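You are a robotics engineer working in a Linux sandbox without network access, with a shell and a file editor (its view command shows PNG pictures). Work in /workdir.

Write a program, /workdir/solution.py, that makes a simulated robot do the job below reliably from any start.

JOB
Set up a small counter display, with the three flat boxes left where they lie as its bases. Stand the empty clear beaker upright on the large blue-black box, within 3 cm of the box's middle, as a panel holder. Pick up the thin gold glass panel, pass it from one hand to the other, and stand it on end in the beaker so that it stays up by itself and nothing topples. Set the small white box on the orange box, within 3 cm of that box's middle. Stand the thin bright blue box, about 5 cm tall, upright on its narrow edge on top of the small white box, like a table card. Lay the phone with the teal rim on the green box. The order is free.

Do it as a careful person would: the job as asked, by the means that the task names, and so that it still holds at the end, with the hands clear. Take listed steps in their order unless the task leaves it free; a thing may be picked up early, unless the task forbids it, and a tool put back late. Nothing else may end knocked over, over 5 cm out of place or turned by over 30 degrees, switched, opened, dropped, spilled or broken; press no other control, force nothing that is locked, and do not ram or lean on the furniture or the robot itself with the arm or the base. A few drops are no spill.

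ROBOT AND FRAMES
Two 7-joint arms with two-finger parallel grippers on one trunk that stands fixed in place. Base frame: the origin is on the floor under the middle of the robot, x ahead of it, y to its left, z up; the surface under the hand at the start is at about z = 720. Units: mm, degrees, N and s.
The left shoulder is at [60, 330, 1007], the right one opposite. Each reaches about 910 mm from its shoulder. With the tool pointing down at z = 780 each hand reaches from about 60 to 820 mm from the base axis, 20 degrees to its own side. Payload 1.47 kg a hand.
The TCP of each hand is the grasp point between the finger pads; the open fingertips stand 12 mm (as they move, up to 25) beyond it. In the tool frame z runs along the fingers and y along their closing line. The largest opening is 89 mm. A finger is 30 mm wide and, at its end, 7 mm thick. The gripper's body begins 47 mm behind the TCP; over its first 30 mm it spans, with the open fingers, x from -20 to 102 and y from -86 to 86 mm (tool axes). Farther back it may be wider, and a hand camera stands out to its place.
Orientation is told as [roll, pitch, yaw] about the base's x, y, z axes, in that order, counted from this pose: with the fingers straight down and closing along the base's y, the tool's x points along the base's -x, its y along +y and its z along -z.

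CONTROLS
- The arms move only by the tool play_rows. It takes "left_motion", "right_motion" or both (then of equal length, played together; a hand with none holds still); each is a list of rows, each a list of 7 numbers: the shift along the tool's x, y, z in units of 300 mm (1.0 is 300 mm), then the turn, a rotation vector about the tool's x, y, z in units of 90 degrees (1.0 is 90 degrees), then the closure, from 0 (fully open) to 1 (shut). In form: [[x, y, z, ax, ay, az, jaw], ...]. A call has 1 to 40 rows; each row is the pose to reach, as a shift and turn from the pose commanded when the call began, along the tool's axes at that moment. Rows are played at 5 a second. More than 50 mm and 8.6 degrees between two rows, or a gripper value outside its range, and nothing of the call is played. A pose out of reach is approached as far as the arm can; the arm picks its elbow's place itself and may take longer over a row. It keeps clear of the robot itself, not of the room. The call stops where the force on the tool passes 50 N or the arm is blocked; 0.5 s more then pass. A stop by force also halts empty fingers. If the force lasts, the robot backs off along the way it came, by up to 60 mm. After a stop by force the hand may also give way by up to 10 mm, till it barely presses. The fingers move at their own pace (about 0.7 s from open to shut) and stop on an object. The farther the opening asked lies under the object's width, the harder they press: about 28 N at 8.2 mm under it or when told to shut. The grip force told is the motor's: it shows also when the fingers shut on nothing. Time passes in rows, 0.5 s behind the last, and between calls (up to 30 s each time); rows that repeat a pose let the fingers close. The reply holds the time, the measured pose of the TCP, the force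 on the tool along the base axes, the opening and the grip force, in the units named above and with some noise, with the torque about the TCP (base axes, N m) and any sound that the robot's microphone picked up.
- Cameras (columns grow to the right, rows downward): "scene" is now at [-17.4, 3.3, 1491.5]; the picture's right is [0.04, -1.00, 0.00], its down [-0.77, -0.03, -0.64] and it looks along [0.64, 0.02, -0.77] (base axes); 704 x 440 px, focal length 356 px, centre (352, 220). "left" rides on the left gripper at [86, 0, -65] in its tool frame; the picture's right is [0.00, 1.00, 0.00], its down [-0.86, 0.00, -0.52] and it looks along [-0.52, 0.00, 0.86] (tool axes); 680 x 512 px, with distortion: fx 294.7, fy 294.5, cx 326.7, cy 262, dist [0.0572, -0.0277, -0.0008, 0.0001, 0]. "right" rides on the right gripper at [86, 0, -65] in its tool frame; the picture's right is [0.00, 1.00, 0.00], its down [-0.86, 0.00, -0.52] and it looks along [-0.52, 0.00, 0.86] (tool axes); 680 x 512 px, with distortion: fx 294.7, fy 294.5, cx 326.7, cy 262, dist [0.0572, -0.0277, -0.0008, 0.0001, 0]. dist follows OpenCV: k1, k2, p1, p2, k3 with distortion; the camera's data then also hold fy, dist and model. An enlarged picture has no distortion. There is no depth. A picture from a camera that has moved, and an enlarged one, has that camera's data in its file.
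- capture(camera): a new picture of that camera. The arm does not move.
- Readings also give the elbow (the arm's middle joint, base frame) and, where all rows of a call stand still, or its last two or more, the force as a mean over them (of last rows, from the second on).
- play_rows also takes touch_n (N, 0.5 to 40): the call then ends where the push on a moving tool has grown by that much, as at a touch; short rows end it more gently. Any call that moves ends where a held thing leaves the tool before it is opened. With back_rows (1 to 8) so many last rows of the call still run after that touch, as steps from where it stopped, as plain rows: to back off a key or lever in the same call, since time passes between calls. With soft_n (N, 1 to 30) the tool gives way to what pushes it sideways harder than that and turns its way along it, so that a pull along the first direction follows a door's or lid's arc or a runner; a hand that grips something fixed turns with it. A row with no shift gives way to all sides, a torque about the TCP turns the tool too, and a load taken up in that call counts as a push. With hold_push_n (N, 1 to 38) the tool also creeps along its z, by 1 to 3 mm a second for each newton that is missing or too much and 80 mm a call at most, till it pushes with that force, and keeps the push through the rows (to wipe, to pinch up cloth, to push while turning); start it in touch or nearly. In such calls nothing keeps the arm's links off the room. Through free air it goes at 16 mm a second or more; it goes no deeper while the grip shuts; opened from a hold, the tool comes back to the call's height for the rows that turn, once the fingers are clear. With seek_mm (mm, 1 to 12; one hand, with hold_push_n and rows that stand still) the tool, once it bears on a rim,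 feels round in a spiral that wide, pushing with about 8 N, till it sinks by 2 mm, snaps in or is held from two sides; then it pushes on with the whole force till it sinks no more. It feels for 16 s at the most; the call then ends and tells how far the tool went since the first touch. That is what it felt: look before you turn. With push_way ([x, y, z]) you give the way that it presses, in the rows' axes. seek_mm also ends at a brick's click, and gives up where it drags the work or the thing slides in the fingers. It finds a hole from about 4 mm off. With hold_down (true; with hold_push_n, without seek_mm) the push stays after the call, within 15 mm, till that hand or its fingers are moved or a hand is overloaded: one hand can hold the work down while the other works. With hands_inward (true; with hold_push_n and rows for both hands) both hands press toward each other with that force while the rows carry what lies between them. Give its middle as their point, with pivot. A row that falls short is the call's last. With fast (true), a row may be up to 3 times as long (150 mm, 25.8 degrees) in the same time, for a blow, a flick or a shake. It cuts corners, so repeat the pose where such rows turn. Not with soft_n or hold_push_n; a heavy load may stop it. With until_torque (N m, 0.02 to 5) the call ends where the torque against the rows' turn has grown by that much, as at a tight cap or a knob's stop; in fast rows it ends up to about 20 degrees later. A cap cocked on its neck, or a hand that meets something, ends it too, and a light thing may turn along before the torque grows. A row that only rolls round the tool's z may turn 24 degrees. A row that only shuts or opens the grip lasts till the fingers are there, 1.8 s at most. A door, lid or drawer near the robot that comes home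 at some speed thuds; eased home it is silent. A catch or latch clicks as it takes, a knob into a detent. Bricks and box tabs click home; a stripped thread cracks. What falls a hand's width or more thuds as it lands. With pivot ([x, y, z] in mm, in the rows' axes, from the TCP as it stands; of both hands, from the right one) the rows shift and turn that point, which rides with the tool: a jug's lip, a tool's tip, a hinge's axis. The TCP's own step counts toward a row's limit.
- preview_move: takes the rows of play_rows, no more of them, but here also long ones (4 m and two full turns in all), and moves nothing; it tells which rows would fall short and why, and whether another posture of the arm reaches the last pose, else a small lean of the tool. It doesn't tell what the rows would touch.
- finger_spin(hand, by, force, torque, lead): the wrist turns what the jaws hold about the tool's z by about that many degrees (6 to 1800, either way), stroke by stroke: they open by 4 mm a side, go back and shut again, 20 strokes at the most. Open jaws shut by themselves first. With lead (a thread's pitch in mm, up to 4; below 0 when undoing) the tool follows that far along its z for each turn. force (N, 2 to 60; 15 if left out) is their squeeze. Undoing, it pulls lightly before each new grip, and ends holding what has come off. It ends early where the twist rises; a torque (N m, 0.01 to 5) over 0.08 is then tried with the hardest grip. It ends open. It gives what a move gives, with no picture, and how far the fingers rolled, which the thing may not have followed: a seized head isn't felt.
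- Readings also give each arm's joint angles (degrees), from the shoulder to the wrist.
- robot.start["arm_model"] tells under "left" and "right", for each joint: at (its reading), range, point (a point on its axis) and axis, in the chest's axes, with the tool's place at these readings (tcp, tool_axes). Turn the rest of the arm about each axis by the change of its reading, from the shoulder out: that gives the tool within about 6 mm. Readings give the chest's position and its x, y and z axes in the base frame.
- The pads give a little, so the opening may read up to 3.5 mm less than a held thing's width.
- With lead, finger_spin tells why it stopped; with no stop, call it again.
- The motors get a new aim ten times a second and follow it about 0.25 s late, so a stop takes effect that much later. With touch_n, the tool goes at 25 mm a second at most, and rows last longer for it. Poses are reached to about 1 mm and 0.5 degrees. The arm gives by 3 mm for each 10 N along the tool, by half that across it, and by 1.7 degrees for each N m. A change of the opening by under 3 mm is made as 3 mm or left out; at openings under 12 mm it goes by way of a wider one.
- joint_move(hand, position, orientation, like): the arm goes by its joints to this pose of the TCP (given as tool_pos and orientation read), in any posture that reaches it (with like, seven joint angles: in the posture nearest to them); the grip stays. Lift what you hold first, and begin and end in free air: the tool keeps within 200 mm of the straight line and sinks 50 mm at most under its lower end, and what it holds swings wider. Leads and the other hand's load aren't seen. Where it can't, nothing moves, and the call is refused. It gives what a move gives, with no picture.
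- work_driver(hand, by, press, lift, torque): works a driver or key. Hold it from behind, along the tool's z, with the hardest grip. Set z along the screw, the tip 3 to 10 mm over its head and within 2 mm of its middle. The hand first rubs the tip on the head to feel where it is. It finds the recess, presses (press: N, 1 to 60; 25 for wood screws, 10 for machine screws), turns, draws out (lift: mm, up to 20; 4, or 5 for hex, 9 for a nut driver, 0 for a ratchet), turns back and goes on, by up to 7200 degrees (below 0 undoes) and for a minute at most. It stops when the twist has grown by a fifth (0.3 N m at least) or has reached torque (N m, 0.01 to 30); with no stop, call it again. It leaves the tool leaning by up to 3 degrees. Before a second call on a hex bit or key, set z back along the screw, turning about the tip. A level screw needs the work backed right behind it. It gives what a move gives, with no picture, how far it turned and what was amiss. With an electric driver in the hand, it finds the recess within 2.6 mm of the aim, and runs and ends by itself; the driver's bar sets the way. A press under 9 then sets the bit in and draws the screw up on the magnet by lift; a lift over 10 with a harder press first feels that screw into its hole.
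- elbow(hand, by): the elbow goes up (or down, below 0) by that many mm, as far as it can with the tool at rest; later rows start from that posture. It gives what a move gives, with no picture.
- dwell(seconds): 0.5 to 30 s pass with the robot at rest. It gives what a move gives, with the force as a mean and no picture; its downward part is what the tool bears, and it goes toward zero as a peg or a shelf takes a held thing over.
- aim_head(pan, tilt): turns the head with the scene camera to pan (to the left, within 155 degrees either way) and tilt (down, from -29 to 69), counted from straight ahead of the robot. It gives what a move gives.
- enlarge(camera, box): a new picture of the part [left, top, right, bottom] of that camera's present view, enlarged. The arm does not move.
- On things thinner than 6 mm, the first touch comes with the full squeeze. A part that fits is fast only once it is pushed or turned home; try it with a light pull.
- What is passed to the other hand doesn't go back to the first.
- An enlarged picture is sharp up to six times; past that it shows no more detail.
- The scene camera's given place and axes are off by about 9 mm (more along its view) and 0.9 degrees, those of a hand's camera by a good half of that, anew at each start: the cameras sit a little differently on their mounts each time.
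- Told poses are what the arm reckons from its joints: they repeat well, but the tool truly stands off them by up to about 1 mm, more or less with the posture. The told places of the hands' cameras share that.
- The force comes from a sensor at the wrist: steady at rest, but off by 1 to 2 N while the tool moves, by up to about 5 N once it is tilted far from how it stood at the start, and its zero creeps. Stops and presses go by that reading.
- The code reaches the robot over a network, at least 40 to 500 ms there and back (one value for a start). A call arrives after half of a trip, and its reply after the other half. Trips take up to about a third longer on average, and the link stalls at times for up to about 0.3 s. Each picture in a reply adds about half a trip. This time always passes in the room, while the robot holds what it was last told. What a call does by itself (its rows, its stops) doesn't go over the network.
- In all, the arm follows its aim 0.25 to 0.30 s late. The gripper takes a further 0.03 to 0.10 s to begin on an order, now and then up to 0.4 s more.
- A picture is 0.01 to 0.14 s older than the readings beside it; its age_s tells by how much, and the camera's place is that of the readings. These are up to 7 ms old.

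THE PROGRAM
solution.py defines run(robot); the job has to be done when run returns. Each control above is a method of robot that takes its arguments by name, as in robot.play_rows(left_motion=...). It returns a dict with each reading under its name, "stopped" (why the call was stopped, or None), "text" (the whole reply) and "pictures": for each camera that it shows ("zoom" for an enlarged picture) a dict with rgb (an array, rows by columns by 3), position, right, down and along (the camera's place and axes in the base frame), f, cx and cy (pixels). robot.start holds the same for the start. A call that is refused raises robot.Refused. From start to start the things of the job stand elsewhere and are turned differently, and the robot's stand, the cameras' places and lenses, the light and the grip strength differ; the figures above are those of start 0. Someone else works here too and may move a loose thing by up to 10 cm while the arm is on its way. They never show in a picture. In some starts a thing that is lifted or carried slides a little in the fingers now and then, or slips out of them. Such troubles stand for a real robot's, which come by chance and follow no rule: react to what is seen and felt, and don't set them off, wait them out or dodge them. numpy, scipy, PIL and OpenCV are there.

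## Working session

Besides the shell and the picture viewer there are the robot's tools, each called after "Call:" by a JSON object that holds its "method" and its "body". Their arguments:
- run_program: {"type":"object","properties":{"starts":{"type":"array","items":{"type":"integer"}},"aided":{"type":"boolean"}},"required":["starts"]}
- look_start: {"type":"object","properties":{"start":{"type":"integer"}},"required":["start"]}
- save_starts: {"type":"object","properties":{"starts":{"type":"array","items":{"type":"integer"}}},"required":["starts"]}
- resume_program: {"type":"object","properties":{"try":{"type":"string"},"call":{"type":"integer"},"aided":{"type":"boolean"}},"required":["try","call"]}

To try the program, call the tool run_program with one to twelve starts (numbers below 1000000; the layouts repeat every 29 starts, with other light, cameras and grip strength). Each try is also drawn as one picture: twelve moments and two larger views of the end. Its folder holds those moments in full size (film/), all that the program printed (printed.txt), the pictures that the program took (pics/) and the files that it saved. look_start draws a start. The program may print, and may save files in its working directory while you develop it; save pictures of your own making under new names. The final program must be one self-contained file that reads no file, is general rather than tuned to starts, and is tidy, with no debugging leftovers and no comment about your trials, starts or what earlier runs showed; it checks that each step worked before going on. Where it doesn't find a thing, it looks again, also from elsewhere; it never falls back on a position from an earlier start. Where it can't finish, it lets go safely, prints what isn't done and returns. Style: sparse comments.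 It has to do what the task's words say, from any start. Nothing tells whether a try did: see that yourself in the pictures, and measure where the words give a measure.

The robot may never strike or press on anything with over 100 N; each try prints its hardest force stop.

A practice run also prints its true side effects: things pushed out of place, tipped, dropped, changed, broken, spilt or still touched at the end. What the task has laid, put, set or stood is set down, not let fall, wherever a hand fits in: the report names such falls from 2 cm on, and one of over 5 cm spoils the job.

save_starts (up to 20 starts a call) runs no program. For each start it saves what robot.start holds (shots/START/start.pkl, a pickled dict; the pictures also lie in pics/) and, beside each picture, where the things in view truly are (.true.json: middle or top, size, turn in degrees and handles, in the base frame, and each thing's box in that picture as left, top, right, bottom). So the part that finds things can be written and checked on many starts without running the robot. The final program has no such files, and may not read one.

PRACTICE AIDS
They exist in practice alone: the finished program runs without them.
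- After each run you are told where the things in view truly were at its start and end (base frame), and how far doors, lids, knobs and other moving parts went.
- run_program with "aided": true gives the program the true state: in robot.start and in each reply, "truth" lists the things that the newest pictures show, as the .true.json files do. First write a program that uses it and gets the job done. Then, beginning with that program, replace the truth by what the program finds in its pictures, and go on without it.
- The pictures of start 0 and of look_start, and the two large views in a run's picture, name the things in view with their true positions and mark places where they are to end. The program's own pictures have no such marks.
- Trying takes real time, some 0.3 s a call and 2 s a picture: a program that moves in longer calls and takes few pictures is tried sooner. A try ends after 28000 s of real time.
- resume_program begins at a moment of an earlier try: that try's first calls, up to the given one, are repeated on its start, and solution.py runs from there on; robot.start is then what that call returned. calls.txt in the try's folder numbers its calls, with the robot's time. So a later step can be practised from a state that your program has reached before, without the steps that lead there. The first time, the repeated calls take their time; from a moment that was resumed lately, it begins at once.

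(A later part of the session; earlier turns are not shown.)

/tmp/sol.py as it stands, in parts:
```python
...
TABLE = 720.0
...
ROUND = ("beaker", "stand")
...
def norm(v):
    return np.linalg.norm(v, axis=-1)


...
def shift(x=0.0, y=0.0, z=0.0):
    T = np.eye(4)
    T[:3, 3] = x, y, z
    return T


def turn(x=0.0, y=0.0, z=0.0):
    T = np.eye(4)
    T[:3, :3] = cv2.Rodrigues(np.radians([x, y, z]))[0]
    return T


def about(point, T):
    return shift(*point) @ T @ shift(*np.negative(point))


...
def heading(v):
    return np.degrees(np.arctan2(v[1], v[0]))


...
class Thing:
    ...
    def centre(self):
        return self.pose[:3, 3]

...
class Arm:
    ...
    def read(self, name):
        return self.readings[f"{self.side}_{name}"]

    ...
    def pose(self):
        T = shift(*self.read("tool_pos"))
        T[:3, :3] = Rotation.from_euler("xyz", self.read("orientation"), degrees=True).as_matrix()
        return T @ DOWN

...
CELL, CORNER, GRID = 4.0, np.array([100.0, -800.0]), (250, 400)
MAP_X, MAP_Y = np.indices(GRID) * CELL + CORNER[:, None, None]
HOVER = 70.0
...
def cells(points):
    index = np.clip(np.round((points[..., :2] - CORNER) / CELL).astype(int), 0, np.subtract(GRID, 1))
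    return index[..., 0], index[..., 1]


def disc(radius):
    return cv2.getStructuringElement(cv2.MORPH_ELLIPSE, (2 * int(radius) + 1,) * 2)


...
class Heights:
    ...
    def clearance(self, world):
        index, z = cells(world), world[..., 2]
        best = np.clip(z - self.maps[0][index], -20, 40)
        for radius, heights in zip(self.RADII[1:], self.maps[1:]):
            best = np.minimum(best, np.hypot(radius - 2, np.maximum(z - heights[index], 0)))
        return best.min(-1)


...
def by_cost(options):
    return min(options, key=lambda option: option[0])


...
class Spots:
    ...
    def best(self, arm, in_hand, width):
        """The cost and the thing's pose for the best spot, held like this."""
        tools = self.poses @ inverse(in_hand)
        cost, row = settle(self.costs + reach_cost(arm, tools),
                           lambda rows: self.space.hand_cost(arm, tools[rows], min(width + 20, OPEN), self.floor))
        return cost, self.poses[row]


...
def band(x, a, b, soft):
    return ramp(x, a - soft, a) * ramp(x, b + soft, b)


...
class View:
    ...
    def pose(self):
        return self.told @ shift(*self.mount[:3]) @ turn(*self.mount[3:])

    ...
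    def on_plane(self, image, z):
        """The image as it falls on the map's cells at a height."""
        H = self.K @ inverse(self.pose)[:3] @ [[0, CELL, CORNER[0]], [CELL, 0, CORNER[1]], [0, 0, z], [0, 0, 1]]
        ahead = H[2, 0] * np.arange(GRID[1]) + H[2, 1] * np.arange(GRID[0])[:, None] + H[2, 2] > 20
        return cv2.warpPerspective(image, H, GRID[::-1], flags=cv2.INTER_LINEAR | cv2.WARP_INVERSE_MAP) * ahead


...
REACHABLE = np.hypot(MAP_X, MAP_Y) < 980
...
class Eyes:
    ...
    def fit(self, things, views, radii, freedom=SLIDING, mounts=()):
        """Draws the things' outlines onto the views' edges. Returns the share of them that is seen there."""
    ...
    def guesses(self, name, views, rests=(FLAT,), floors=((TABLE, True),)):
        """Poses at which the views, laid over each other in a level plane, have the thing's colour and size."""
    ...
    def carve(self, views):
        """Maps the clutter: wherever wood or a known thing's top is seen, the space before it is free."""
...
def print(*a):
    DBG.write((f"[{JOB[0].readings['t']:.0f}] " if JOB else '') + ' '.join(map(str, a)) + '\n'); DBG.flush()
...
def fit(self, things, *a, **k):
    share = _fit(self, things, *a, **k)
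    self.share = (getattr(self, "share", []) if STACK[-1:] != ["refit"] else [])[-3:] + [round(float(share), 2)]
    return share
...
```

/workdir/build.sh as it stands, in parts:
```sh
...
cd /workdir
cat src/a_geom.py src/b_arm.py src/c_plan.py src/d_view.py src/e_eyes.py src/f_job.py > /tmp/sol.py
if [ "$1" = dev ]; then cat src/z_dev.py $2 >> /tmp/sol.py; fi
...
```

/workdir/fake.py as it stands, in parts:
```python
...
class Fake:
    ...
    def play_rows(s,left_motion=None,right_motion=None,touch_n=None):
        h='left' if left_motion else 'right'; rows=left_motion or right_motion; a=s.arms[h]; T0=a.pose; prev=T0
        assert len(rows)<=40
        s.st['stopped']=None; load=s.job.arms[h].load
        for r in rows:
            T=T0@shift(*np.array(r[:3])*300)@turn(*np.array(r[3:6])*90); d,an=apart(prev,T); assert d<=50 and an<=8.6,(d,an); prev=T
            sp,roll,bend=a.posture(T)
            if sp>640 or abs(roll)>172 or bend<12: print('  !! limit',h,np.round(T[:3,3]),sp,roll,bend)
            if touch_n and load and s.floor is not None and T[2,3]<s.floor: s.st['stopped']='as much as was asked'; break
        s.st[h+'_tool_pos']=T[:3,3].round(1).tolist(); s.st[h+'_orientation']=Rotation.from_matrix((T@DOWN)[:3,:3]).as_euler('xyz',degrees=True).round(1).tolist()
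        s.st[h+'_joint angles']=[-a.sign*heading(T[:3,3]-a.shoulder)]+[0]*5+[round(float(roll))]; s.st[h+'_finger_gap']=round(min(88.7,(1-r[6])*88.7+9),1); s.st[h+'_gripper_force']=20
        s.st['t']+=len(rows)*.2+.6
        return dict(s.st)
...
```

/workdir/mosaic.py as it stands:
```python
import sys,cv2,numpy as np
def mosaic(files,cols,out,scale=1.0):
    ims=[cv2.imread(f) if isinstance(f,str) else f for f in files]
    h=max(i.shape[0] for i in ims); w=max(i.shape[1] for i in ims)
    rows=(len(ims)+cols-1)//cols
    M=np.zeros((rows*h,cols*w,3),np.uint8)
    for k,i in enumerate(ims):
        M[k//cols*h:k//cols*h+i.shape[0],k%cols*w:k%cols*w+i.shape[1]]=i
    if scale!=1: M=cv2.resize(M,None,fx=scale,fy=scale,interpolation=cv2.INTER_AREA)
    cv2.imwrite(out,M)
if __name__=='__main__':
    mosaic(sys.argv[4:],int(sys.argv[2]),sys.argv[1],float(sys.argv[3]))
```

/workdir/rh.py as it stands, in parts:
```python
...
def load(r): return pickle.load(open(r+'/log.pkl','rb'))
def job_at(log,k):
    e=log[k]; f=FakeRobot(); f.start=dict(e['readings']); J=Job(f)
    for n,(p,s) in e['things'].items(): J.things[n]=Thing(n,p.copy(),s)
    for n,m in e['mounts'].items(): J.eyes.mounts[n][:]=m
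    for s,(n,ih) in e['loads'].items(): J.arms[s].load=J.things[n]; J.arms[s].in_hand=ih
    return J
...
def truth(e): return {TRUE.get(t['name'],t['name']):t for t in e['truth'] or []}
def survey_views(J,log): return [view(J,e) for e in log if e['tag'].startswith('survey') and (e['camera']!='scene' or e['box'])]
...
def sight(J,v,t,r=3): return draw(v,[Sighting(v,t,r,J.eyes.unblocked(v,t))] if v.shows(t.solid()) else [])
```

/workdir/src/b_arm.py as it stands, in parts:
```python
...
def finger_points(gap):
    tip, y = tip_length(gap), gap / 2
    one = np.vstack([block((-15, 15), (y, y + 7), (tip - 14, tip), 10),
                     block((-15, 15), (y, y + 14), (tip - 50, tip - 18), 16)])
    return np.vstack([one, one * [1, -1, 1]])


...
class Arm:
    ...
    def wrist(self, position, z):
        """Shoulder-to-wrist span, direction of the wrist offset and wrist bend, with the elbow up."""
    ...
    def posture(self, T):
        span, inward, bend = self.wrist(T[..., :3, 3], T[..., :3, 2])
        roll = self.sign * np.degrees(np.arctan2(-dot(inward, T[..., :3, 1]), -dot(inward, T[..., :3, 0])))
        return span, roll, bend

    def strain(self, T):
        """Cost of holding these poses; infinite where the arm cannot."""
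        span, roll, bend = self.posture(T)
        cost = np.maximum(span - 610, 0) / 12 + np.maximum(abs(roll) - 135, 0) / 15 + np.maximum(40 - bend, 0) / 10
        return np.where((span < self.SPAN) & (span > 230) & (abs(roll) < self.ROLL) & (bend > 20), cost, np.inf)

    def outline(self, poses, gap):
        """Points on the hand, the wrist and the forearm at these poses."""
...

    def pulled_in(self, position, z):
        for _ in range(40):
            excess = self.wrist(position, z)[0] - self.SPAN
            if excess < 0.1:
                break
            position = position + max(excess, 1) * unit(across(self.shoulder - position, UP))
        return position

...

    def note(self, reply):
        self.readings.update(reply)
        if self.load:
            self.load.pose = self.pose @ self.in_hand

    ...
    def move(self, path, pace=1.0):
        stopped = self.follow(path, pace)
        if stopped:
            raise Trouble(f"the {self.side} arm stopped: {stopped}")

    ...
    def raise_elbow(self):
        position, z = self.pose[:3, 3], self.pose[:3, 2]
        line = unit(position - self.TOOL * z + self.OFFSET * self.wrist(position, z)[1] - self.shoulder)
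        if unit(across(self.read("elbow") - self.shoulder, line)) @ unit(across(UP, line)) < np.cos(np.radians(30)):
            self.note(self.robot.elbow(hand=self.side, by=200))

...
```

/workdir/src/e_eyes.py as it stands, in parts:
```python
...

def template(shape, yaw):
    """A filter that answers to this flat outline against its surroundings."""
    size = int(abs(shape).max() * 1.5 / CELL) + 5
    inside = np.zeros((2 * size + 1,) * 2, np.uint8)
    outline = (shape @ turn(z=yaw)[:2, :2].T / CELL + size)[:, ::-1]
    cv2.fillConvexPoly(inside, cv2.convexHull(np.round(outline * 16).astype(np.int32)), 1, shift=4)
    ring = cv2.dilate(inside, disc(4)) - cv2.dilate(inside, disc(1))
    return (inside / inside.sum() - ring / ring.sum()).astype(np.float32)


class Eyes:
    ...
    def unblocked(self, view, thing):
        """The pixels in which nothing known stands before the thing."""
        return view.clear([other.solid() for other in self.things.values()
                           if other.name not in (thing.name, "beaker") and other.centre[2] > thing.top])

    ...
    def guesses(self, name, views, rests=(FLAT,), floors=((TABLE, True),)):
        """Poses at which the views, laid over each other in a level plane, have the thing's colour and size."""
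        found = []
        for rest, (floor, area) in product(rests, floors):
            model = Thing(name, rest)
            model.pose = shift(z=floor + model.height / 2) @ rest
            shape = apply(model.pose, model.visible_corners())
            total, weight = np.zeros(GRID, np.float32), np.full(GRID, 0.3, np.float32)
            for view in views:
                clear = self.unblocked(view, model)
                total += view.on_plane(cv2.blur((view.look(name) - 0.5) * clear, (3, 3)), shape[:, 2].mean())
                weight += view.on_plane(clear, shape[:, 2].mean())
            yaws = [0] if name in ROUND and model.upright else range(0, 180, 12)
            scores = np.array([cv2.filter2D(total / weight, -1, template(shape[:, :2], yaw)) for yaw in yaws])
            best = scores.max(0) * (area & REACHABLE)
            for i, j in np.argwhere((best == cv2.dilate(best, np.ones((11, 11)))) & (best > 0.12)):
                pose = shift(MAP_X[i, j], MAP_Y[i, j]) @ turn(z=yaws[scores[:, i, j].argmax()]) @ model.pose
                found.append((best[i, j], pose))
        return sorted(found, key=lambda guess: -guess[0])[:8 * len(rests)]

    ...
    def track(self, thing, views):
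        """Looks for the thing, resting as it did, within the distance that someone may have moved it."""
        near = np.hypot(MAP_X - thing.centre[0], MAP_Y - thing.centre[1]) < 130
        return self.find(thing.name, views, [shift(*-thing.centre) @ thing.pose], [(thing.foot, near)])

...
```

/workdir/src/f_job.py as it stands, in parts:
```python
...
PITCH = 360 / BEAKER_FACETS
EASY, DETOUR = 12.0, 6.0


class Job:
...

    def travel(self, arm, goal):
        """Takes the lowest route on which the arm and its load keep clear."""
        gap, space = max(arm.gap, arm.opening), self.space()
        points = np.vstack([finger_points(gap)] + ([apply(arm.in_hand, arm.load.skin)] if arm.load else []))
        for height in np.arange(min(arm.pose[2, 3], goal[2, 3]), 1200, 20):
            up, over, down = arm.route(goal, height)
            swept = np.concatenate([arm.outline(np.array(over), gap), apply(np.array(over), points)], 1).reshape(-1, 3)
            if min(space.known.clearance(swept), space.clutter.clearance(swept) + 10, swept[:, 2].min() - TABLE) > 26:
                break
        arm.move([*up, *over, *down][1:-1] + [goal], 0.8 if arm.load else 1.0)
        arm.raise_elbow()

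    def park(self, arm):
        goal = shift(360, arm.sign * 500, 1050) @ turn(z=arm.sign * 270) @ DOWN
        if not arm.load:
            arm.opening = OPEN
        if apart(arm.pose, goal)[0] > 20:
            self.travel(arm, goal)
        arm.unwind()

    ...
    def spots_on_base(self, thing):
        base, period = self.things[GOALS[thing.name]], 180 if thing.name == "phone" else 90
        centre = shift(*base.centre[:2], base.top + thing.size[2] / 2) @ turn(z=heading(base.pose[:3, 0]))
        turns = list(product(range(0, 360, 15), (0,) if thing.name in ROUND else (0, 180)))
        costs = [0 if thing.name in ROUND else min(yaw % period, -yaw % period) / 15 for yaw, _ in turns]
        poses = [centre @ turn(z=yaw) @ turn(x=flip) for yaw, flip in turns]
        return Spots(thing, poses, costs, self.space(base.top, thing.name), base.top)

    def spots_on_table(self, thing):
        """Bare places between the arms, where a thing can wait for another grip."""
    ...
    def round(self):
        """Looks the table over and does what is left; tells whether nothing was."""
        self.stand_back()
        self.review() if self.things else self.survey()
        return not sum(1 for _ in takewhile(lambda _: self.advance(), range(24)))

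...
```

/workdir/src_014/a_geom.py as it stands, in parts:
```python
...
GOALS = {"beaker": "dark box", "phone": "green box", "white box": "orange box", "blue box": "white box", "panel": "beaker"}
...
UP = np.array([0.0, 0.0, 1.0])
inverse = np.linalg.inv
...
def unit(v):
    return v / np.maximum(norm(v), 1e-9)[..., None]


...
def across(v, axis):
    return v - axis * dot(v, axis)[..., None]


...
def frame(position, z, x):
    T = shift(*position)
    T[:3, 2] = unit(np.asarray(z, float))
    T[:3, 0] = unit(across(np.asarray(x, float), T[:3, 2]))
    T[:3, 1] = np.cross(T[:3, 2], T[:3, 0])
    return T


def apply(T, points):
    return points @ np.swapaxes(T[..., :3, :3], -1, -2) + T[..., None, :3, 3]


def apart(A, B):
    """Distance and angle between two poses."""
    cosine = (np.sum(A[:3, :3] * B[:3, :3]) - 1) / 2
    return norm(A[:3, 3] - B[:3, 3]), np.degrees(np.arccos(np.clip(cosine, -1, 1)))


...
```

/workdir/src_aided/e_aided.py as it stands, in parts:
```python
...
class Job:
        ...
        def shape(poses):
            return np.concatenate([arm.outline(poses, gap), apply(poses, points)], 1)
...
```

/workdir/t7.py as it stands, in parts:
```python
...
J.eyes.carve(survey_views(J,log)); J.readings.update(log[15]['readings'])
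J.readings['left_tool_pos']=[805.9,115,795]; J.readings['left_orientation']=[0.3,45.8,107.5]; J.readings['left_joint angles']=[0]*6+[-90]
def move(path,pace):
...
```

View /workdir/v/m.png

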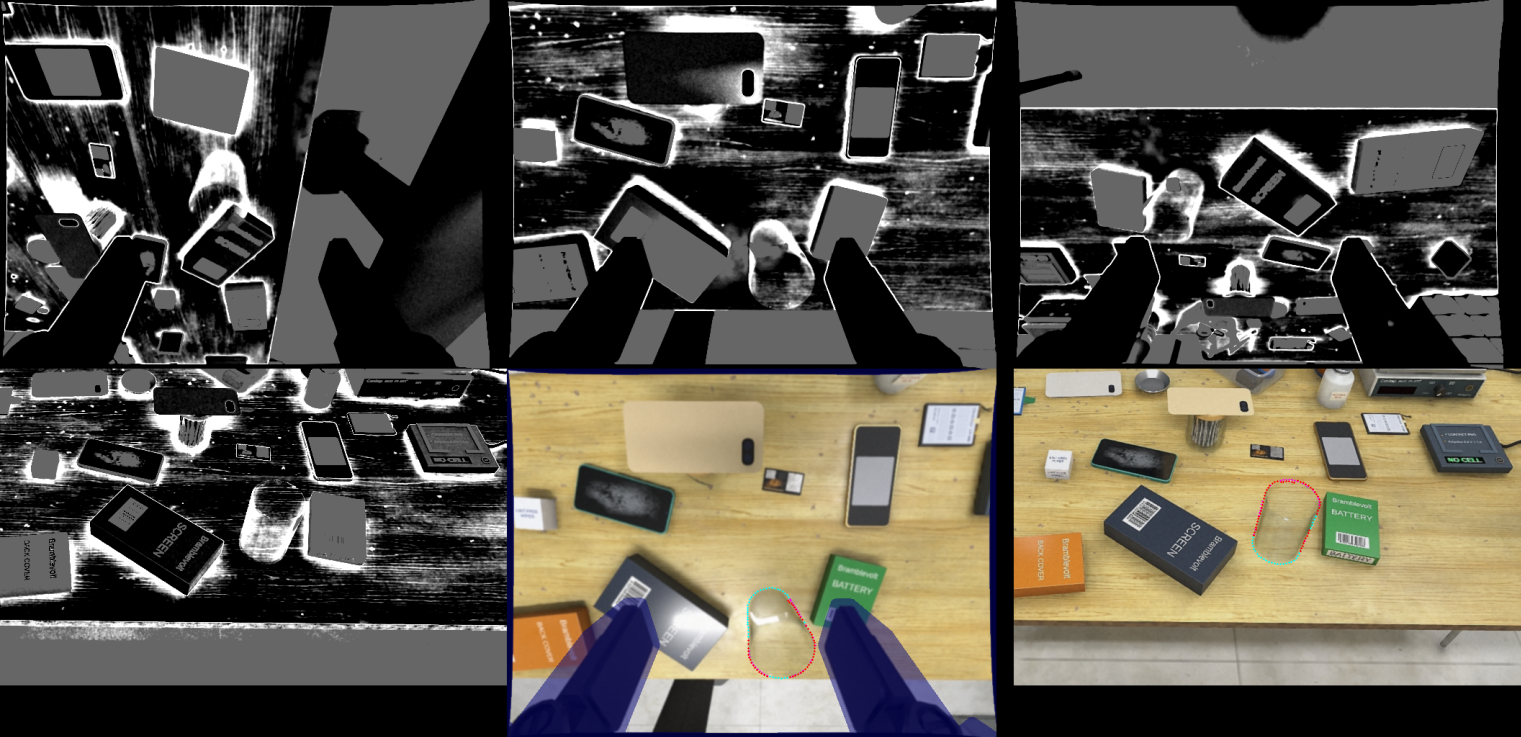

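```bash
cd /workdir && export OMP_NUM_THREADS=1 OPENBLAS_NUM_THREADS=1; cat > t_bg.py <<'EOF'
from rh import *
def tmpl(r0,r1,r2,r3):
    y,x=np.mgrid[-16:17,-16:17]*CELL; d=np.hypot(x,y)
    a=band(d,r0,r1,3)*1.; b=band(d,r2,r3,3)*1.
    return (a/a.sum()-b/b.sum()).astype(np.float32)
def darker(v,k=15,lim=.08):
    wood=v.look('wood'); lum=np.log(v.rgb[...,0])
    local=cv2.blur(lum*wood,(k,k))/(cv2.blur(wood,(k,k))+1e-3)
    return (wood*np.clip((local-lum)/lim,-1,1)).astype(np.float32)
def score(J,views,img,levels,T):
    total, weight = np.zeros(GRID, np.float32), np.full(GRID, 0.3*len(levels), np.float32)
    for v in views:
        clear=v.clear(); im=cv2.blur(img(v)*clear,(3,3))
        for z in levels: total+=v.on_plane(im,TABLE+z); weight+=v.on_plane(clear,TABLE+z)
    return cv2.filter2D(total/weight,-1,T)*REACHABLE
look=lambda v:v.look('beaker')-.5
T0=tmpl(0,38,46,56); T1=tmpl(34,38,43,47); T2=tmpl(30,38,43,51)
V={'cur':(look,[58],T0),'multi':(look,[15,50,85,115],T0),'multi thin':(look,[15,50,85,115],T1),'multi mid':(look,[15,50,85,115],T2),'top thin':(look,[70,115,115],T1),'hp thin':(darker,[15,50,85,115],T1),'hp top':(darker,[70,115,115],T1)}
print(' '*8,*[f'{k:>18}' for k in V])
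for r in sorted(glob.glob('runs/01[45]_*')):
    log=load(r); k=[i for i,e in enumerate(log) if not e['tag'].startswith('survey')][0]; J=job_at(log,k); views=survey_views(J,log)[:10]
    c=[truth(e)['beaker']['centre'] for e in log[:11] if 'beaker' in truth(e)][0]; out=[]
    for name,a in V.items():
        s=score(J,views,*a); near=np.hypot(MAP_X-c[0],MAP_Y-c[1])
        i=np.unravel_index(np.argmax(s*(near<40)),GRID); out.append(f'{s[i]:.2f}/{(s*(near>40)).max():.2f} d{near[i]:3.0f}')
    print(r[-7:],*[f'{o:>18}' for o in out],flush=True)
EOF
python3 t_bg.py
```

```text
                        cur              multi         multi thin          multi mid           top thin            hp thin             hp top
_start0     0.23/0.23 d  3     0.20/0.16 d  3     0.20/0.10 d  3     0.21/0.12 d  3     0.14/0.09 d  3     0.22/0.11 d  3     0.21/0.13 d  3
_start1     0.23/0.19 d  4     0.23/0.17 d  2     0.22/0.11 d  2     0.24/0.14 d  2     0.15/0.12 d  2     0.22/0.13 d  2     0.15/0.11 d  2
start11     0.22/0.19 d  4     0.22/0.15 d  2     0.21/0.09 d  2     0.23/0.11 d  2     0.15/0.09 d  2     0.21/0.12 d  2     0.17/0.11 d  2
start13     0.25/0.27 d  6     0.23/0.17 d  0     0.23/0.11 d  0     0.24/0.13 d  0     0.15/0.11 d  4     0.24/0.14 d  0     0.18/0.12 d  0
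start15     0.24/0.24 d  7     0.25/0.15 d  2     0.21/0.11 d  2     0.23/0.13 d  2     0.14/0.10 d  4     0.23/0.13 d  2     0.19/0.14 d  2
start17     0.20/0.24 d 18     0.19/0.16 d  2     0.18/0.11 d  2     0.19/0.13 d  2     0.10/0.10 d  2     0.21/0.12 d  2     0.16/0.17 d  2
start18     0.27/0.20 d  6     0.27/0.16 d  2     0.24/0.11 d  2     0.26/0.12 d  2     0.16/0.10 d  2     0.24/0.14 d  2     0.19/0.17 d  2
start24     0.26/0.19 d  3     0.25/0.17 d  3     0.22/0.10 d  3     0.24/0.12 d  3     0.16/0.10 d  3     0.23/0.12 d  3     0.20/0.11 d  3
start28     0.25/0.19 d  7     0.22/0.15 d  4     0.21/0.10 d  4     0.23/0.12 d  4     0.13/0.10 d  4     0.21/0.14 d  4     0.15/0.16 d  4
_start4     0.23/0.17 d  3     0.22/0.16 d  3     0.21/0.10 d  3     0.23/0.12 d  3     0.13/0.09 d  3     0.23/0.11 d  3     0.20/0.13 d  3
_start7     0.22/0.26 d  2     0.25/0.16 d  2     0.21/0.12 d  2     0.23/0.13 d  2     0.14/0.11 d  4     0.21/0.14 d  2     0.15/0.13 d  4
_start8     0.21/0.24 d 10     0.24/0.17 d  2     0.21/0.11 d  2     0.23/0.13 d  2     0.14/0.09 d  2     0.22/0.10 d  2     0.17/0.14 d  2
start10     0.18/0.20 d 30     0.19/0.15 d  2     0.21/0.10 d  2     0.22/0.12 d  2     0.13/0.10 d  2     0.23/0.14 d  2     0.17/0.13 d  2
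start12     0.22/0.20 d  3     0.22/0.16 d  3     0.20/0.11 d  3     0.22/0.13 d  3     0.13/0.10 d  3     0.21/0.12 d  3     0.16/0.14 d  3
start14     0.22/0.21 d  3     0.22/0.15 d  3     0.19/0.09 d  3     0.22/0.12 d  3     0.11/0.11 d  3     0.19/0.12 d  3     0.15/0.13 d  3
start16     0.20/0.22 d  2     0.23/0.16 d  2     0.22/0.11 d  2     0.23/0.13 d  2     0.13/0.11 d  2     0.23/0.13 d  2     0.14/0.15 d  2
start19     0.21/0.23 d  2     0.23/0.15 d  2     0.21/0.11 d  2     0.23/0.13 d  2     0.12/0.11 d  2     0.22/0.14 d  2     0.16/0.12 d  2
_start2     0.22/0.26 d  2     0.23/0.15 d  2     0.21/0.10 d  2     0.23/0.12 d  2     0.12/0.12 d  2     0.22/0.12 d  2     0.18/0.14 d  2
start20     0.22/0.25 d  2     0.22/0.17 d  2     0.21/0.11 d  2     0.22/0.14 d  2     0.14/0.12 d  2     0.22/0.12 d  2     0.18/0.14 d  2
start21     0.21/0.20 d  2     0.22/0.17 d  2     0.22/0.12 d  2     0.23/0.14 d  2     0.17/0.15 d  2     0.22/0.15 d  2     0.21/0.19 d  2
start24     0.26/0.18 d  3     0.24/0.17 d  3     0.22/0.09 d  3     0.24/0.11 d  3     0.15/0.10 d  3     0.23/0.11 d  3     0.19/0.10 d  3
_start5     0.22/0.25 d  2     0.22/0.16 d  2     0.21/0.12 d  2     0.23/0.13 d  2     0.11/0.11 d  2     0.23/0.12 d  2     0.17/0.14 d  2
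_start7     0.22/0.26 d  2     0.24/0.18 d  2     0.21/0.12 d  2     0.23/0.15 d  2     0.13/0.12 d  4     0.21/0.13 d  4     0.15/0.13 d  4
_start9     0.22/0.22 d  0     0.24/0.16 d  0     0.22/0.10 d  0     0.24/0.13 d  0     0.17/0.12 d  0     0.26/0.13 d  0     0.21/0.16 d  0
```

```bash
cd /workdir && export OMP_NUM_THREADS=1 OPENBLAS_NUM_THREADS=1; cat > t_trk.py <<'EOF'
from rh import *
rng=np.random.default_rng(0); name=sys.argv[1]; res=[]
for r in sorted(glob.glob('runs/01[4-9]_*')):
    log=load(r); out=[]
    for k,e in enumerate(log):
        if e['tag']=='pick_up' and name in truth(e) and name in e['things']:
            J=job_at(log,k); t=J.things[name]; c=np.array(truth(e)[name]['centre'])
            if norm(c[:2]-J.arms[e['camera']].pose[:2,3])>(140 if name=='panel' else 110) or (k+1<len(log) and name not in [l[0] for l in log[k+1]['loads'].values()]): continue
            v=view(J,e); p=t.pose.copy()
            for d in (0,20,60,95):
                a=rng.uniform(0,6.28); t.pose=shift(d*np.cos(a),d*np.sin(a))@about(p[:3,3],turn(z=rng.uniform(-25,25)*(d>0)))@p
                ok=J.eyes.track(t,[v]); err=norm(t.centre[:2]-c[:2]); out.append(f'{err:4.1f}' if ok else ' -- '); res.append((ok,err))
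            break
    print(r[-9:],*out,end=' | ')
res=np.array(res); print('\nfound',res[:,0].mean(),'wrong',((res[:,0]>0)&(res[:,1]>5)).sum())
EOF
python3 t_trk.py beaker
cat > ed.py <<'EOF'
def sub(f, a, b):
    f='src/'+f; s = open(f).read(); assert s.count(a) == 1, (f, a, s.count(a)); open(f, 'w').write(s.replace(a, b))
EOF
python3 - <<'EOF'
from ed import sub
sub('e_eyes.py','''def template(shape, yaw):
    """A filter that answers to this flat outline against its surroundings."""''','''def template(shape, yaw, hollow):
    """A filter that answers to this flat shape, or to its border alone, against its surroundings."""''')
sub('e_eyes.py','''    ring = cv2.dilate(inside, disc(4)) - cv2.dilate(inside, disc(1))
''','''    ring = cv2.dilate(inside, disc(3 if hollow else 4)) - cv2.dilate(inside, disc(0 if hollow else 1))
    inside -= hollow * cv2.erode(inside, disc(3))
''')
sub('e_eyes.py','''            total, weight = np.zeros(GRID, np.float32), np.full(GRID, 0.3, np.float32)
            for view in views:
                clear = self.unblocked(view, model)
                total += view.on_plane(cv2.blur((view.look(name) - 0.5) * clear, (3, 3)), shape[:, 2].mean())
                weight += view.on_plane(clear, shape[:, 2].mean())
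            yaws = [0] if name in ROUND and model.upright else range(0, 180, 12)
            scores = np.array([cv2.filter2D(total / weight, -1, template(shape[:, :2], yaw)) for yaw in yaws])
''','''            tube = name == "beaker" and model.upright
            levels = np.linspace(floor + 15, model.top, 4) if tube else [shape[:, 2].mean()]
            total, weight = np.zeros(GRID, np.float32), np.full(GRID, 0.3 * len(levels), np.float32)
            for view in views:
                clear = self.unblocked(view, model)
                total += sum(view.on_plane(cv2.blur((view.look(name) - 0.5) * clear, (3, 3)), z) for z in levels)
                weight += sum(view.on_plane(clear, z) for z in levels)
            yaws = [0] if tube else range(0, 180, 12)
            scores = np.array([cv2.filter2D(total / weight, -1, template(shape[:, :2], yaw, name == "beaker")) for yaw in yaws])
''')
sub('e_eyes.py','(best > 0.12)','(best > (0.06 if tube else 0.12))')
sub('e_eyes.py','''in a level plane, have''','''in level planes, have''')
EOF
python3 t_trk.py beaker
```

```text
14_start0  0.9  4.3  0.9  0.9 | 14_start1  0.8  1.4  0.8  0.8 | 4_start11  0.6  --   0.8  --  | 4_start13  1.2  --   --   --  | 4_start15  0.4  0.4  0.6  0.4 | 4_start17  1.5  1.5  1.5  1.5 | 4_start18  2.4  2.4  2.2  2.4 | 4_start24  1.3  1.4  1.3  1.3 | 4_start28  0.9  0.9  0.9  --  | 14_start4  1.7  1.9  1.8  1.8 | 14_start7  1.8  1.8  1.6  1.6 | 14_start8  1.0  1.1  1.2  1.1 | 5_start10 | 5_start12  1.9  1.9  1.9  1.9 | 5_start14  1.6  4.0  1.5  1.6 | 5_start16  0.8  0.8  0.9  0.9 | 5_start19  1.0  1.0  1.0  1.0 | 15_start2  1.8  1.8  1.9  1.8 | 5_start20  0.7  --   --   --  | 5_start21  1.5  0.6  1.4  1.5 | 5_start24  1.1  1.2  1.1  1.1 | 15_start5  0.0  0.1  0.0  0.0 | 15_start7  1.9  1.9  1.8  1.7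 | 15_start9  0.4  0.4  0.5  0.5 | 
found 0.9021739130434783 wrong 0
14_start0  0.9  4.3  0.9  0.9 | 14_start1  0.8  1.4  0.8  0.8 | 4_start11  0.6  0.6  0.5  0.5 | 4_start13  1.2  2.1  1.1  2.1 | 4_start15  0.4  0.4  0.6  0.4 | 4_start17  1.5  1.5  1.5  1.5 | 4_start18  2.4  2.4  2.1  2.4 | 4_start24  1.3  1.3  1.3  1.3 | 4_start28  0.9  0.9  0.9  0.9 | 14_start4  1.7  1.9  1.7  1.7 | 14_start7  1.8  1.8  1.6  1.6 | 14_start8  1.0  1.1  1.2  1.0 | 5_start10 | 5_start12  1.9  1.9  1.9  1.9 | 5_start14  1.6  4.0  1.5  1.6 | 5_start16  0.8  0.8  0.9  0.9 | 5_start19  1.0  1.0  1.0  1.0 | 15_start2  1.8  1.8  1.9  1.8 | 5_start20  0.7  0.7  0.7  0.7 | 5_start21  1.5  0.6  1.4  1.5 | 5_start24  1.1  1.2  1.1  1.2 | 15_start5  0.0  0.1  0.1  0.1 | 15_start7  1.9  1.9  1.8  1.7 | 15_start9  0.4  0.5  0.5  0.5 | 
found 1.0 wrong 0
```

```bash
cd /workdir && export OMP_NUM_THREADS=1 OPENBLAS_NUM_THREADS=1; (for n in phone "white box" "blue box" panel; do python3 t_trk.py "$n" | tail -1; done > /tmp/trk.txt &); python3 - <<'EOF'
from ed import sub
s=open('src/b_arm.py').read()
a=s.index('    def pulled_in'); b=s.index('    def note')
s=s[:a]+'''    def pulled_in(self, positions, z):
        for _ in range(40):
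            excess = self.wrist(positions, z)[0] - self.SPAN + 0.5
            if excess.max() < 0.4:
                break
            positions = positions + np.maximum(excess, 0)[..., None] * unit(across(self.shoulder - positions, UP))
        return positions

    def route(self, goal, height, bow):
        """Three legs of poses: up to the height, across in a bow and down to the goal, the wrist rolling the way it can."""
        start = self.pose
        first, last = self.posture(start)[1], self.posture(goal)[1]
        first += 360 * np.round((self.read("joint angles")[6] - first) / 360)
        a, b = start[:3, 3], goal[:3, 3]
        high_a, high_b = (np.array([p[0], p[1], max(p[2], height)]) for p in (a, b))
        legs = []
        for p, q, t0, t1 in ((a, high_a, 0, 0), (high_a, high_b, 0, 1), (high_b, b, 1, 1)):
            count = norm(q - p) * (1 + abs(bow)) / 20 + (t1 - t0) * (abs(last - first) + apart(start, goal)[1]) / 15
            s = np.linspace(0, 1, int(np.ceil(count)) + 1)[:, None]
            t = t0 + s * (t1 - t0)
            z = unit(start[:3, 2] * (1 - t) + goal[:3, 2] * t)
            positions = self.pulled_in(p + s * (q - p) + bow * np.sin(np.pi * s) * np.cross(UP, q - p), z)
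            roll, x = np.radians(-self.sign * (first + t * (last - first))), -self.wrist(positions, z)[1]
            legs.append(frame(positions, z, x * np.cos(roll) + np.cross(z, x) * np.sin(roll)))
        return legs

'''+s[b:]
open('src/b_arm.py','w').write(s)
sub('a_geom.py','''    T = shift(*position)
    T[:3, 2] = unit(np.asarray(z, float))
    T[:3, 0] = unit(across(np.asarray(x, float), T[:3, 2]))
    T[:3, 1] = np.cross(T[:3, 2], T[:3, 0])
    return T
''','''    z = unit(np.asarray(z, float))
    x = unit(across(np.asarray(x, float), z))
    T = np.tile(np.eye(4), (*z.shape[:-1], 1, 1))
    T[..., :3, :] = np.stack([x, np.cross(z, x), z, position], -1)
    return T
''')
s=open('src/f_job.py').read()
a=s.index('    def travel'); b=s.index('    def park')
s=s[:a]+'''    def lowest_route(self, arm, goal, bow, space):
        """The lowest route on which the arm and its load keep clear, with less margin near a cramped end."""
        gap = max(arm.gap, arm.opening)
        points = np.vstack([finger_points(gap)] + ([apply(arm.in_hand, arm.load.skin)] if arm.load else []))

        def margins(poses):
            swept = np.concatenate([arm.outline(poses, gap), apply(poses, points)], 1)
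            return np.min([space.known.clearance(swept), space.clutter.clearance(swept) + 10, swept[..., 2].min(1) - TABLE], 0)

        first, last = np.maximum(margins(np.array([arm.pose, goal])) - 1, 12)
        for height in np.arange(min(arm.pose[2, 3], goal[2, 3]), 1200, 20):
            legs = arm.route(goal, height, bow)
            growth = 4 * np.arange(len(legs[1]))
            if (margins(legs[1]) > np.minimum(first + growth, last + growth[::-1]).clip(0, 26)).all():
                break
        return legs

    def hazard(self, arm, poses, space):
        """Grows with how high the load is carried and with how much of the way is not over bare table."""
        load = apply(poses @ arm.in_hand, arm.load.skin)
        bare = (self.eyes.bare > 0) & (space.known.maps[-1] == 0)
        falls = (load[..., 2].min(1) - TABLE) / 100 * (1.3 - bare[cells(load)].mean(1))
        return np.sum(falls + 2 * np.isinf(arm.strain(poses)))

    def travel(self, arm, goal):
        space = self.space()
        routes = [self.lowest_route(arm, goal, bow, space) for bow in (BOWS if arm.load else (0,))]
        legs = min(routes, key=lambda legs: self.hazard(arm, legs[1], space)) if arm.load else routes[0]
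        arm.move([*np.vstack(legs)[1:-1], goal])
        arm.raise_elbow()

'''+s[b:]
s=s.replace("EASY, DETOUR = 12.0, 6.0\n","EASY, DETOUR = 12.0, 6.0\nBOWS = (0, -0.12, 0.12, -0.25, 0.25, -0.4, 0.4)\n")
open('src/f_job.py','w').write(s)
EOF
cat > t_route.py <<'EOF'
from rh import *
ims=[]
for r in sys.argv[1:]:
    log=load(r); k0=[i for i,e in enumerate(log) if not e['tag'].startswith('survey')][0]; J0=job_at(log,k0); J0.eyes.carve(survey_views(J0,log))
    for k,e in enumerate(log):
        if e['tag']=='pick_up' and log[k+1]['tag']!='pick_up':
            J=job_at(log,k); J.eyes.clutter,J.eyes.bare=J0.eyes.clutter,J0.eyes.bare; arm=J.arms[e['camera']]
            t=min((J.things[n] for n in GOALS),key=lambda t:norm(t.centre[:2]-arm.pose[:2,3]))
            if t.name!='phone': continue
            tool=shift(z=-HOVER)@arm.pose; ih=inverse(tool)@t.pose
            J.readings[arm.side+'_tool_pos']=list(tool[:3,3]+[0,0,45]); arm.load,arm.in_hand=t,ih; arm.opening=62; J.readings[arm.side+'_finger_gap']=71; arm.note({})
            cost,pose=by_cost(s.best(arm,ih,71) for s in (J.spots_on_base(t),J.spots_on_table(t))); goal=shift(z=40)@pose@inverse(ih); sp=J.space()
            t0=time.time(); routes=[J.lowest_route(arm,goal,b,sp) for b in BOWS]; hz=[J.hazard(arm,l[1],sp) for l in routes]
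            print(r[-7:],arm.side,[f'{l[1][:,2,3].min():.0f}:{h:.0f}' for l,h in zip(routes,hz)],f'cpu {time.time()-t0:.1f}')
            im=np.clip((np.maximum(sp.known.maps[0],sp.clutter.maps[0])-700),0,255).astype(np.uint8)[...,None].repeat(3,2); im[...,1][J.eyes.bare>0]+=40
            for n,l in enumerate(routes):
                i,j=cells(l[1][:,:3,3]); im[i,j]=(0,0,255) if n==np.argmin(hz) else (255,128,0)
            ims.append(cv2.resize(im[30:230,60:340][::-1,::-1],None,fx=1.8,fy=1.8,interpolation=0))
mosaic(ims,3,'v/m.png',1)
EOF
python3 t_route.py runs/015_start{19,5,24,2,7,9,12,16}; sleep 45; cat /tmp/trk.txt
```

```text
start19 right ['925:41', '925:43', '865:31', '1005:67', '865:38', '1005:72', '865:42'] cpu 0.5
start19 right ['784:11', '784:12', '784:12', '784:12', '784:12', '784:12', '804:14'] cpu 0.1
_start5 right ['927:60', '947:73', '907:45', '947:77', '887:35', '947:97', '887:48'] cpu 0.5
start24 left ['889:26', '829:14', '889:37', '1009:66', '889:41', '1009:107', '889:44'] cpu 0.4
start24 right ['865:28', '865:27', '885:39', '1005:66', '885:48', '1005:95', '885:52'] cpu 0.5
_start2 left ['889:24', '929:36', '889:30', '929:48', '889:35', '929:64', '889:39'] cpu 0.4
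_start7 left ['948:36', '1008:51', '888:32', '1008:68', '888:34', '1008:82', '888:37'] cpu 0.5
_start9 right ['870:24', '950:53', '890:39', '950:71', '890:52', '930:69', '890:56'] cpu 0.4
start12 right ['949:78', '949:74', '929:66', '949:70', '909:52', '929:93', '889:58'] cpu 0.7
start16 right ['809:10', '809:9', '809:10', '809:10', '869:22', '789:8', '869:25'] cpu 0.1
found 1.0 wrong 0
found 0.96875 wrong 1
found 0.7395833333333334 wrong 1
```

View /workdir/v/m.png

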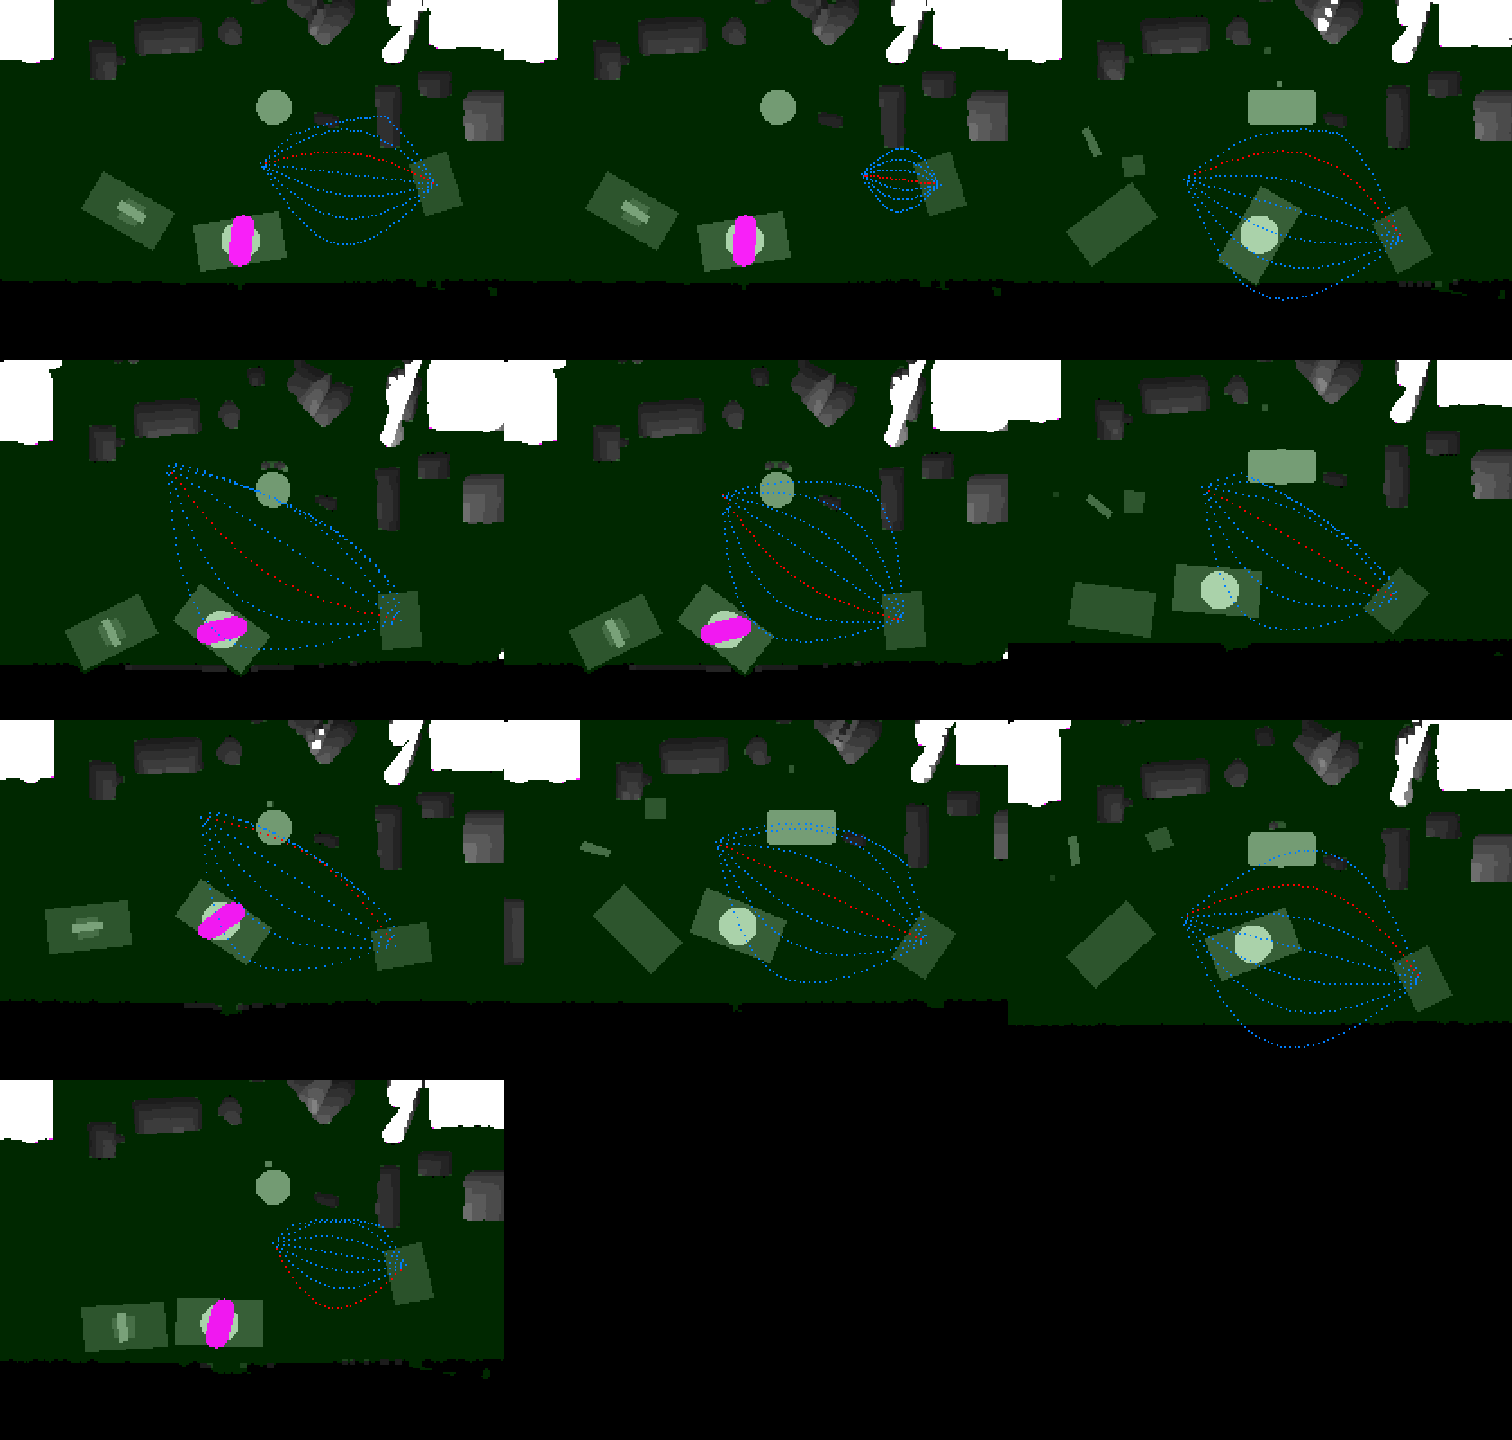

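```bash
cd /workdir && export OMP_NUM_THREADS=1 OPENBLAS_NUM_THREADS=1; cat /tmp/trk.txt; python3 - <<'EOF'
from ed import sub
sub('e_eyes.py','''            levels = np.linspace(floor + 15, model.top, 4) if tube else [shape[:, 2].mean()]
''','''            tall = model.upright and model.height > 40
            levels = np.linspace(floor + model.height / 8, model.top, 4) if tall else [shape[:, 2].mean()]
''')
EOF
(python3 t_trk.py "blue box" > /tmp/a.txt &) ; python3 t_trk.py "white box"; sleep 3; cat /tmp/a.txt
```

```text
found 1.0 wrong 0
found 0.96875 wrong 1
found 0.7395833333333334 wrong 1
found 1.0 wrong 3
14_start0  1.1  1.1  1.1  1.1 | 14_start1  1.4  1.4  1.4  --  | 4_start11  2.2  2.2  2.2  2.2 | 4_start13  1.4  1.4  1.4  1.4 | 4_start15  0.3  0.3  0.3  0.3 | 4_start17  0.5  0.5  0.5  0.5 | 4_start18  0.8  0.8  0.8  0.8 | 4_start24  0.3  0.3  0.3  0.3 | 4_start28  1.4  1.4  1.4  1.4 | 14_start4  0.4  0.4  0.4  0.4 | 14_start7  2.6  2.6  2.6  2.6 | 14_start8  1.2  1.2  1.2  1.2 | 5_start10  0.7  0.7  1.0  0.9 | 5_start12  1.5  1.5  1.5  1.5 | 5_start14  1.1 14.5  --   --  | 5_start16  2.2  2.2  2.2  2.2 | 5_start19  0.8  0.8  0.8  0.8 | 15_start2  2.7  2.7  2.7  2.7 | 5_start20  1.3  1.3  1.3  1.3 | 5_start21  1.8  1.8  1.8  1.8 | 5_start24  0.3  0.3  0.3  0.3 | 15_start5  0.4  0.4  0.4  0.4 | 15_start7  2.2  2.2  2.2  2.2 | 15_start9  0.8  0.8  0.8  0.8 | 
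found 0.96875 wrong 1
14_start0  1.0  1.1  --   1.0 | 14_start1  0.1  0.1  0.1  0.1 | 4_start11  2.1  --   --   --  | 4_start13  1.1  1.1  1.1  1.1 | 4_start15  0.9  0.9  0.9  1.0 | 4_start17  0.4  0.4  0.4  0.4 | 4_start18  1.2  1.2  1.2  1.2 | 4_start24  0.5  0.5  0.5  0.5 | 4_start28  1.0  --   --   --  | 14_start4  0.6  0.6  0.6  0.6 | 14_start7  0.6  0.6  0.6  0.6 | 14_start8  1.5  1.5  1.5  1.5 | 5_start10  0.1  1.0  0.1  0.1 | 5_start12  0.8  0.8  --   --  | 5_start14  0.9  0.9  0.9  0.9 | 5_start16  2.3  2.3  --   --  | 5_start19  0.6  0.6  0.6  0.6 | 15_start2  1.8  1.8  1.8  1.8 | 5_start20  1.6  1.6  1.6  1.5 | 5_start21  0.6  0.6  0.6  0.6 | 5_start24  0.8  0.8  0.8  0.9 | 15_start5  1.0  0.9  --   --  | 15_start7  0.7  0.7  0.7  0.7 | 15_start9  0.9  0.9  0.9  0.9 | 
found 0.8645833333333334 wrong 0
```

```bash
cd /workdir && export OMP_NUM_THREADS=1 OPENBLAS_NUM_THREADS=1; python3 t_trk.py panel; cat > t_g.py <<'EOF'
from rh import *
ims=[]
for r,name in (('014_start11','blue box'),('014_start28','blue box'),('015_start16','blue box'),('015_start14','white box')):
    log=load('runs/'+r)
    for k,e in enumerate(log):
        if e['tag']=='pick_up' and name in [l[0] for l in log[k+1]['loads'].values()]:
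            J=job_at(log,k); t=J.things[name]; v=view(J,e); near=np.hypot(MAP_X-t.centre[0],MAP_Y-t.centre[1])<130
            print(r,t.centre.round(),heading(t.pose[:3,0]).round())
            for l,p in J.eyes.guesses(name,[v],[shift(*-t.centre)@t.pose],[(t.foot,near)]):
                x=Thing(name,p); sh=J.eyes.fit([x],[v],(14,6,3)); print('  ',round(l,2),p[:2,3],round(heading(p[:3,0])),'->',x.centre.round(1),round(heading(x.pose[:3,0])),round(sh,2))
            ims.append(sight(J,v,t))
mosaic(ims,2,'v/m.png',0.8)
EOF
python3 t_g.py
```

```text
14_start0  3.4  3.4  3.4  3.4 | 14_start1  2.6  2.6  2.6  2.6 | 4_start11  1.5  1.5  1.5  1.5 | 4_start13  2.3  2.3  2.3  2.3 | 4_start15  2.2  2.2  2.2  2.2 | 4_start17  2.1  2.1  2.1  2.1 | 4_start18  2.3  2.3  2.3  2.3 | 4_start24  3.0  3.0  3.0  3.0 | 4_start28  2.8  2.7  2.7  2.7 | 14_start4  3.3  3.3  3.3  3.3 | 14_start7 | 14_start8  1.4  1.4  1.4  1.4 | 5_start10 | 5_start12  0.7  0.7  0.7  0.6 | 5_start14  0.7 25.3 25.3 25.3 | 5_start16  2.4  2.4  2.4  2.4 | 5_start19  1.5  1.5  1.6  1.5 | 15_start2  1.0  1.0  1.0  1.0 | 5_start20  1.7  1.7  1.7  1.7 | 5_start21  1.8  1.7  1.7  1.7 | 5_start24  1.0  1.0  1.0  1.0 | 15_start5  0.6  0.6  0.6  0.6 | 15_start7  2.0  2.0  2.1  2.0 | 15_start9  1.6  1.6  1.6  1.6 | 
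found 1.0 wrong 3
014_start11 [664. 376. 745.] 120.0
   0.2 [692. 392.] 120 -> [695. 395. 745.] 121 0.42
   0.2 [540. 368.] 120 -> [540. 368. 745.] 120 0.0
   0.2 [616. 264.] 168 -> [616. 264. 745.] 168 0.0
   0.15 [624. 352.] 120 -> [634.3 358.3 745. ] 121 0.57
   0.15 [792. 372.] -144 -> [792. 372. 745.] -144 0.0
   0.15 [764. 420.] -144 -> [764. 420. 745.] -144 0.0
   0.15 [736. 468.] -156 -> [736. 468. 745.] -156 0.0
014_start28 [659. 345. 745.] 108.0
   0.21 [564. 388.] -120 -> [564. 388. 745.] -120 0.0
   0.21 [608. 256.] 156 -> [608. 256. 745.] 156 0.0
   0.2 [680. 352.] 108 -> [659.  345.3 745. ] 107 1.0
   0.13 [784. 376.] -156 -> [784. 376. 745.] -156 0.0
015_start16 [610. 308. 745.] 86.0
   0.45 [584. 308.] 86 -> [582.8 310.  745. ] 84 0.64
   0.2 [504. 368.] 86 -> [504.3 368.  745. ] 86 0.0
   0.19 [504. 236.] 134 -> [506.2 239.2 745. ] 133 0.1
   0.16 [724. 332.] -178 -> [724. 332. 745.] -178 0.0
   0.16 [720. 280.] -178 -> [720. 280. 745.] -178 0.0
   0.16 [716. 232.] -178 -> [716. 232. 745.] -178 0.0
015_start14 [690. 186. 733.] 174.0
   0.67 [692. 180.] 174 -> [689.3 171.6 733. ] 174 0.68
   0.21 [612. 280.] 174 -> [612. 280. 733.] 174 0.0
   0.2 [784. 264.] -174 -> [780.3 263.6 733. ] -175 0.05
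   0.12 [684.  60.] -90 -> [684.  60. 733.] -90 0.0
```

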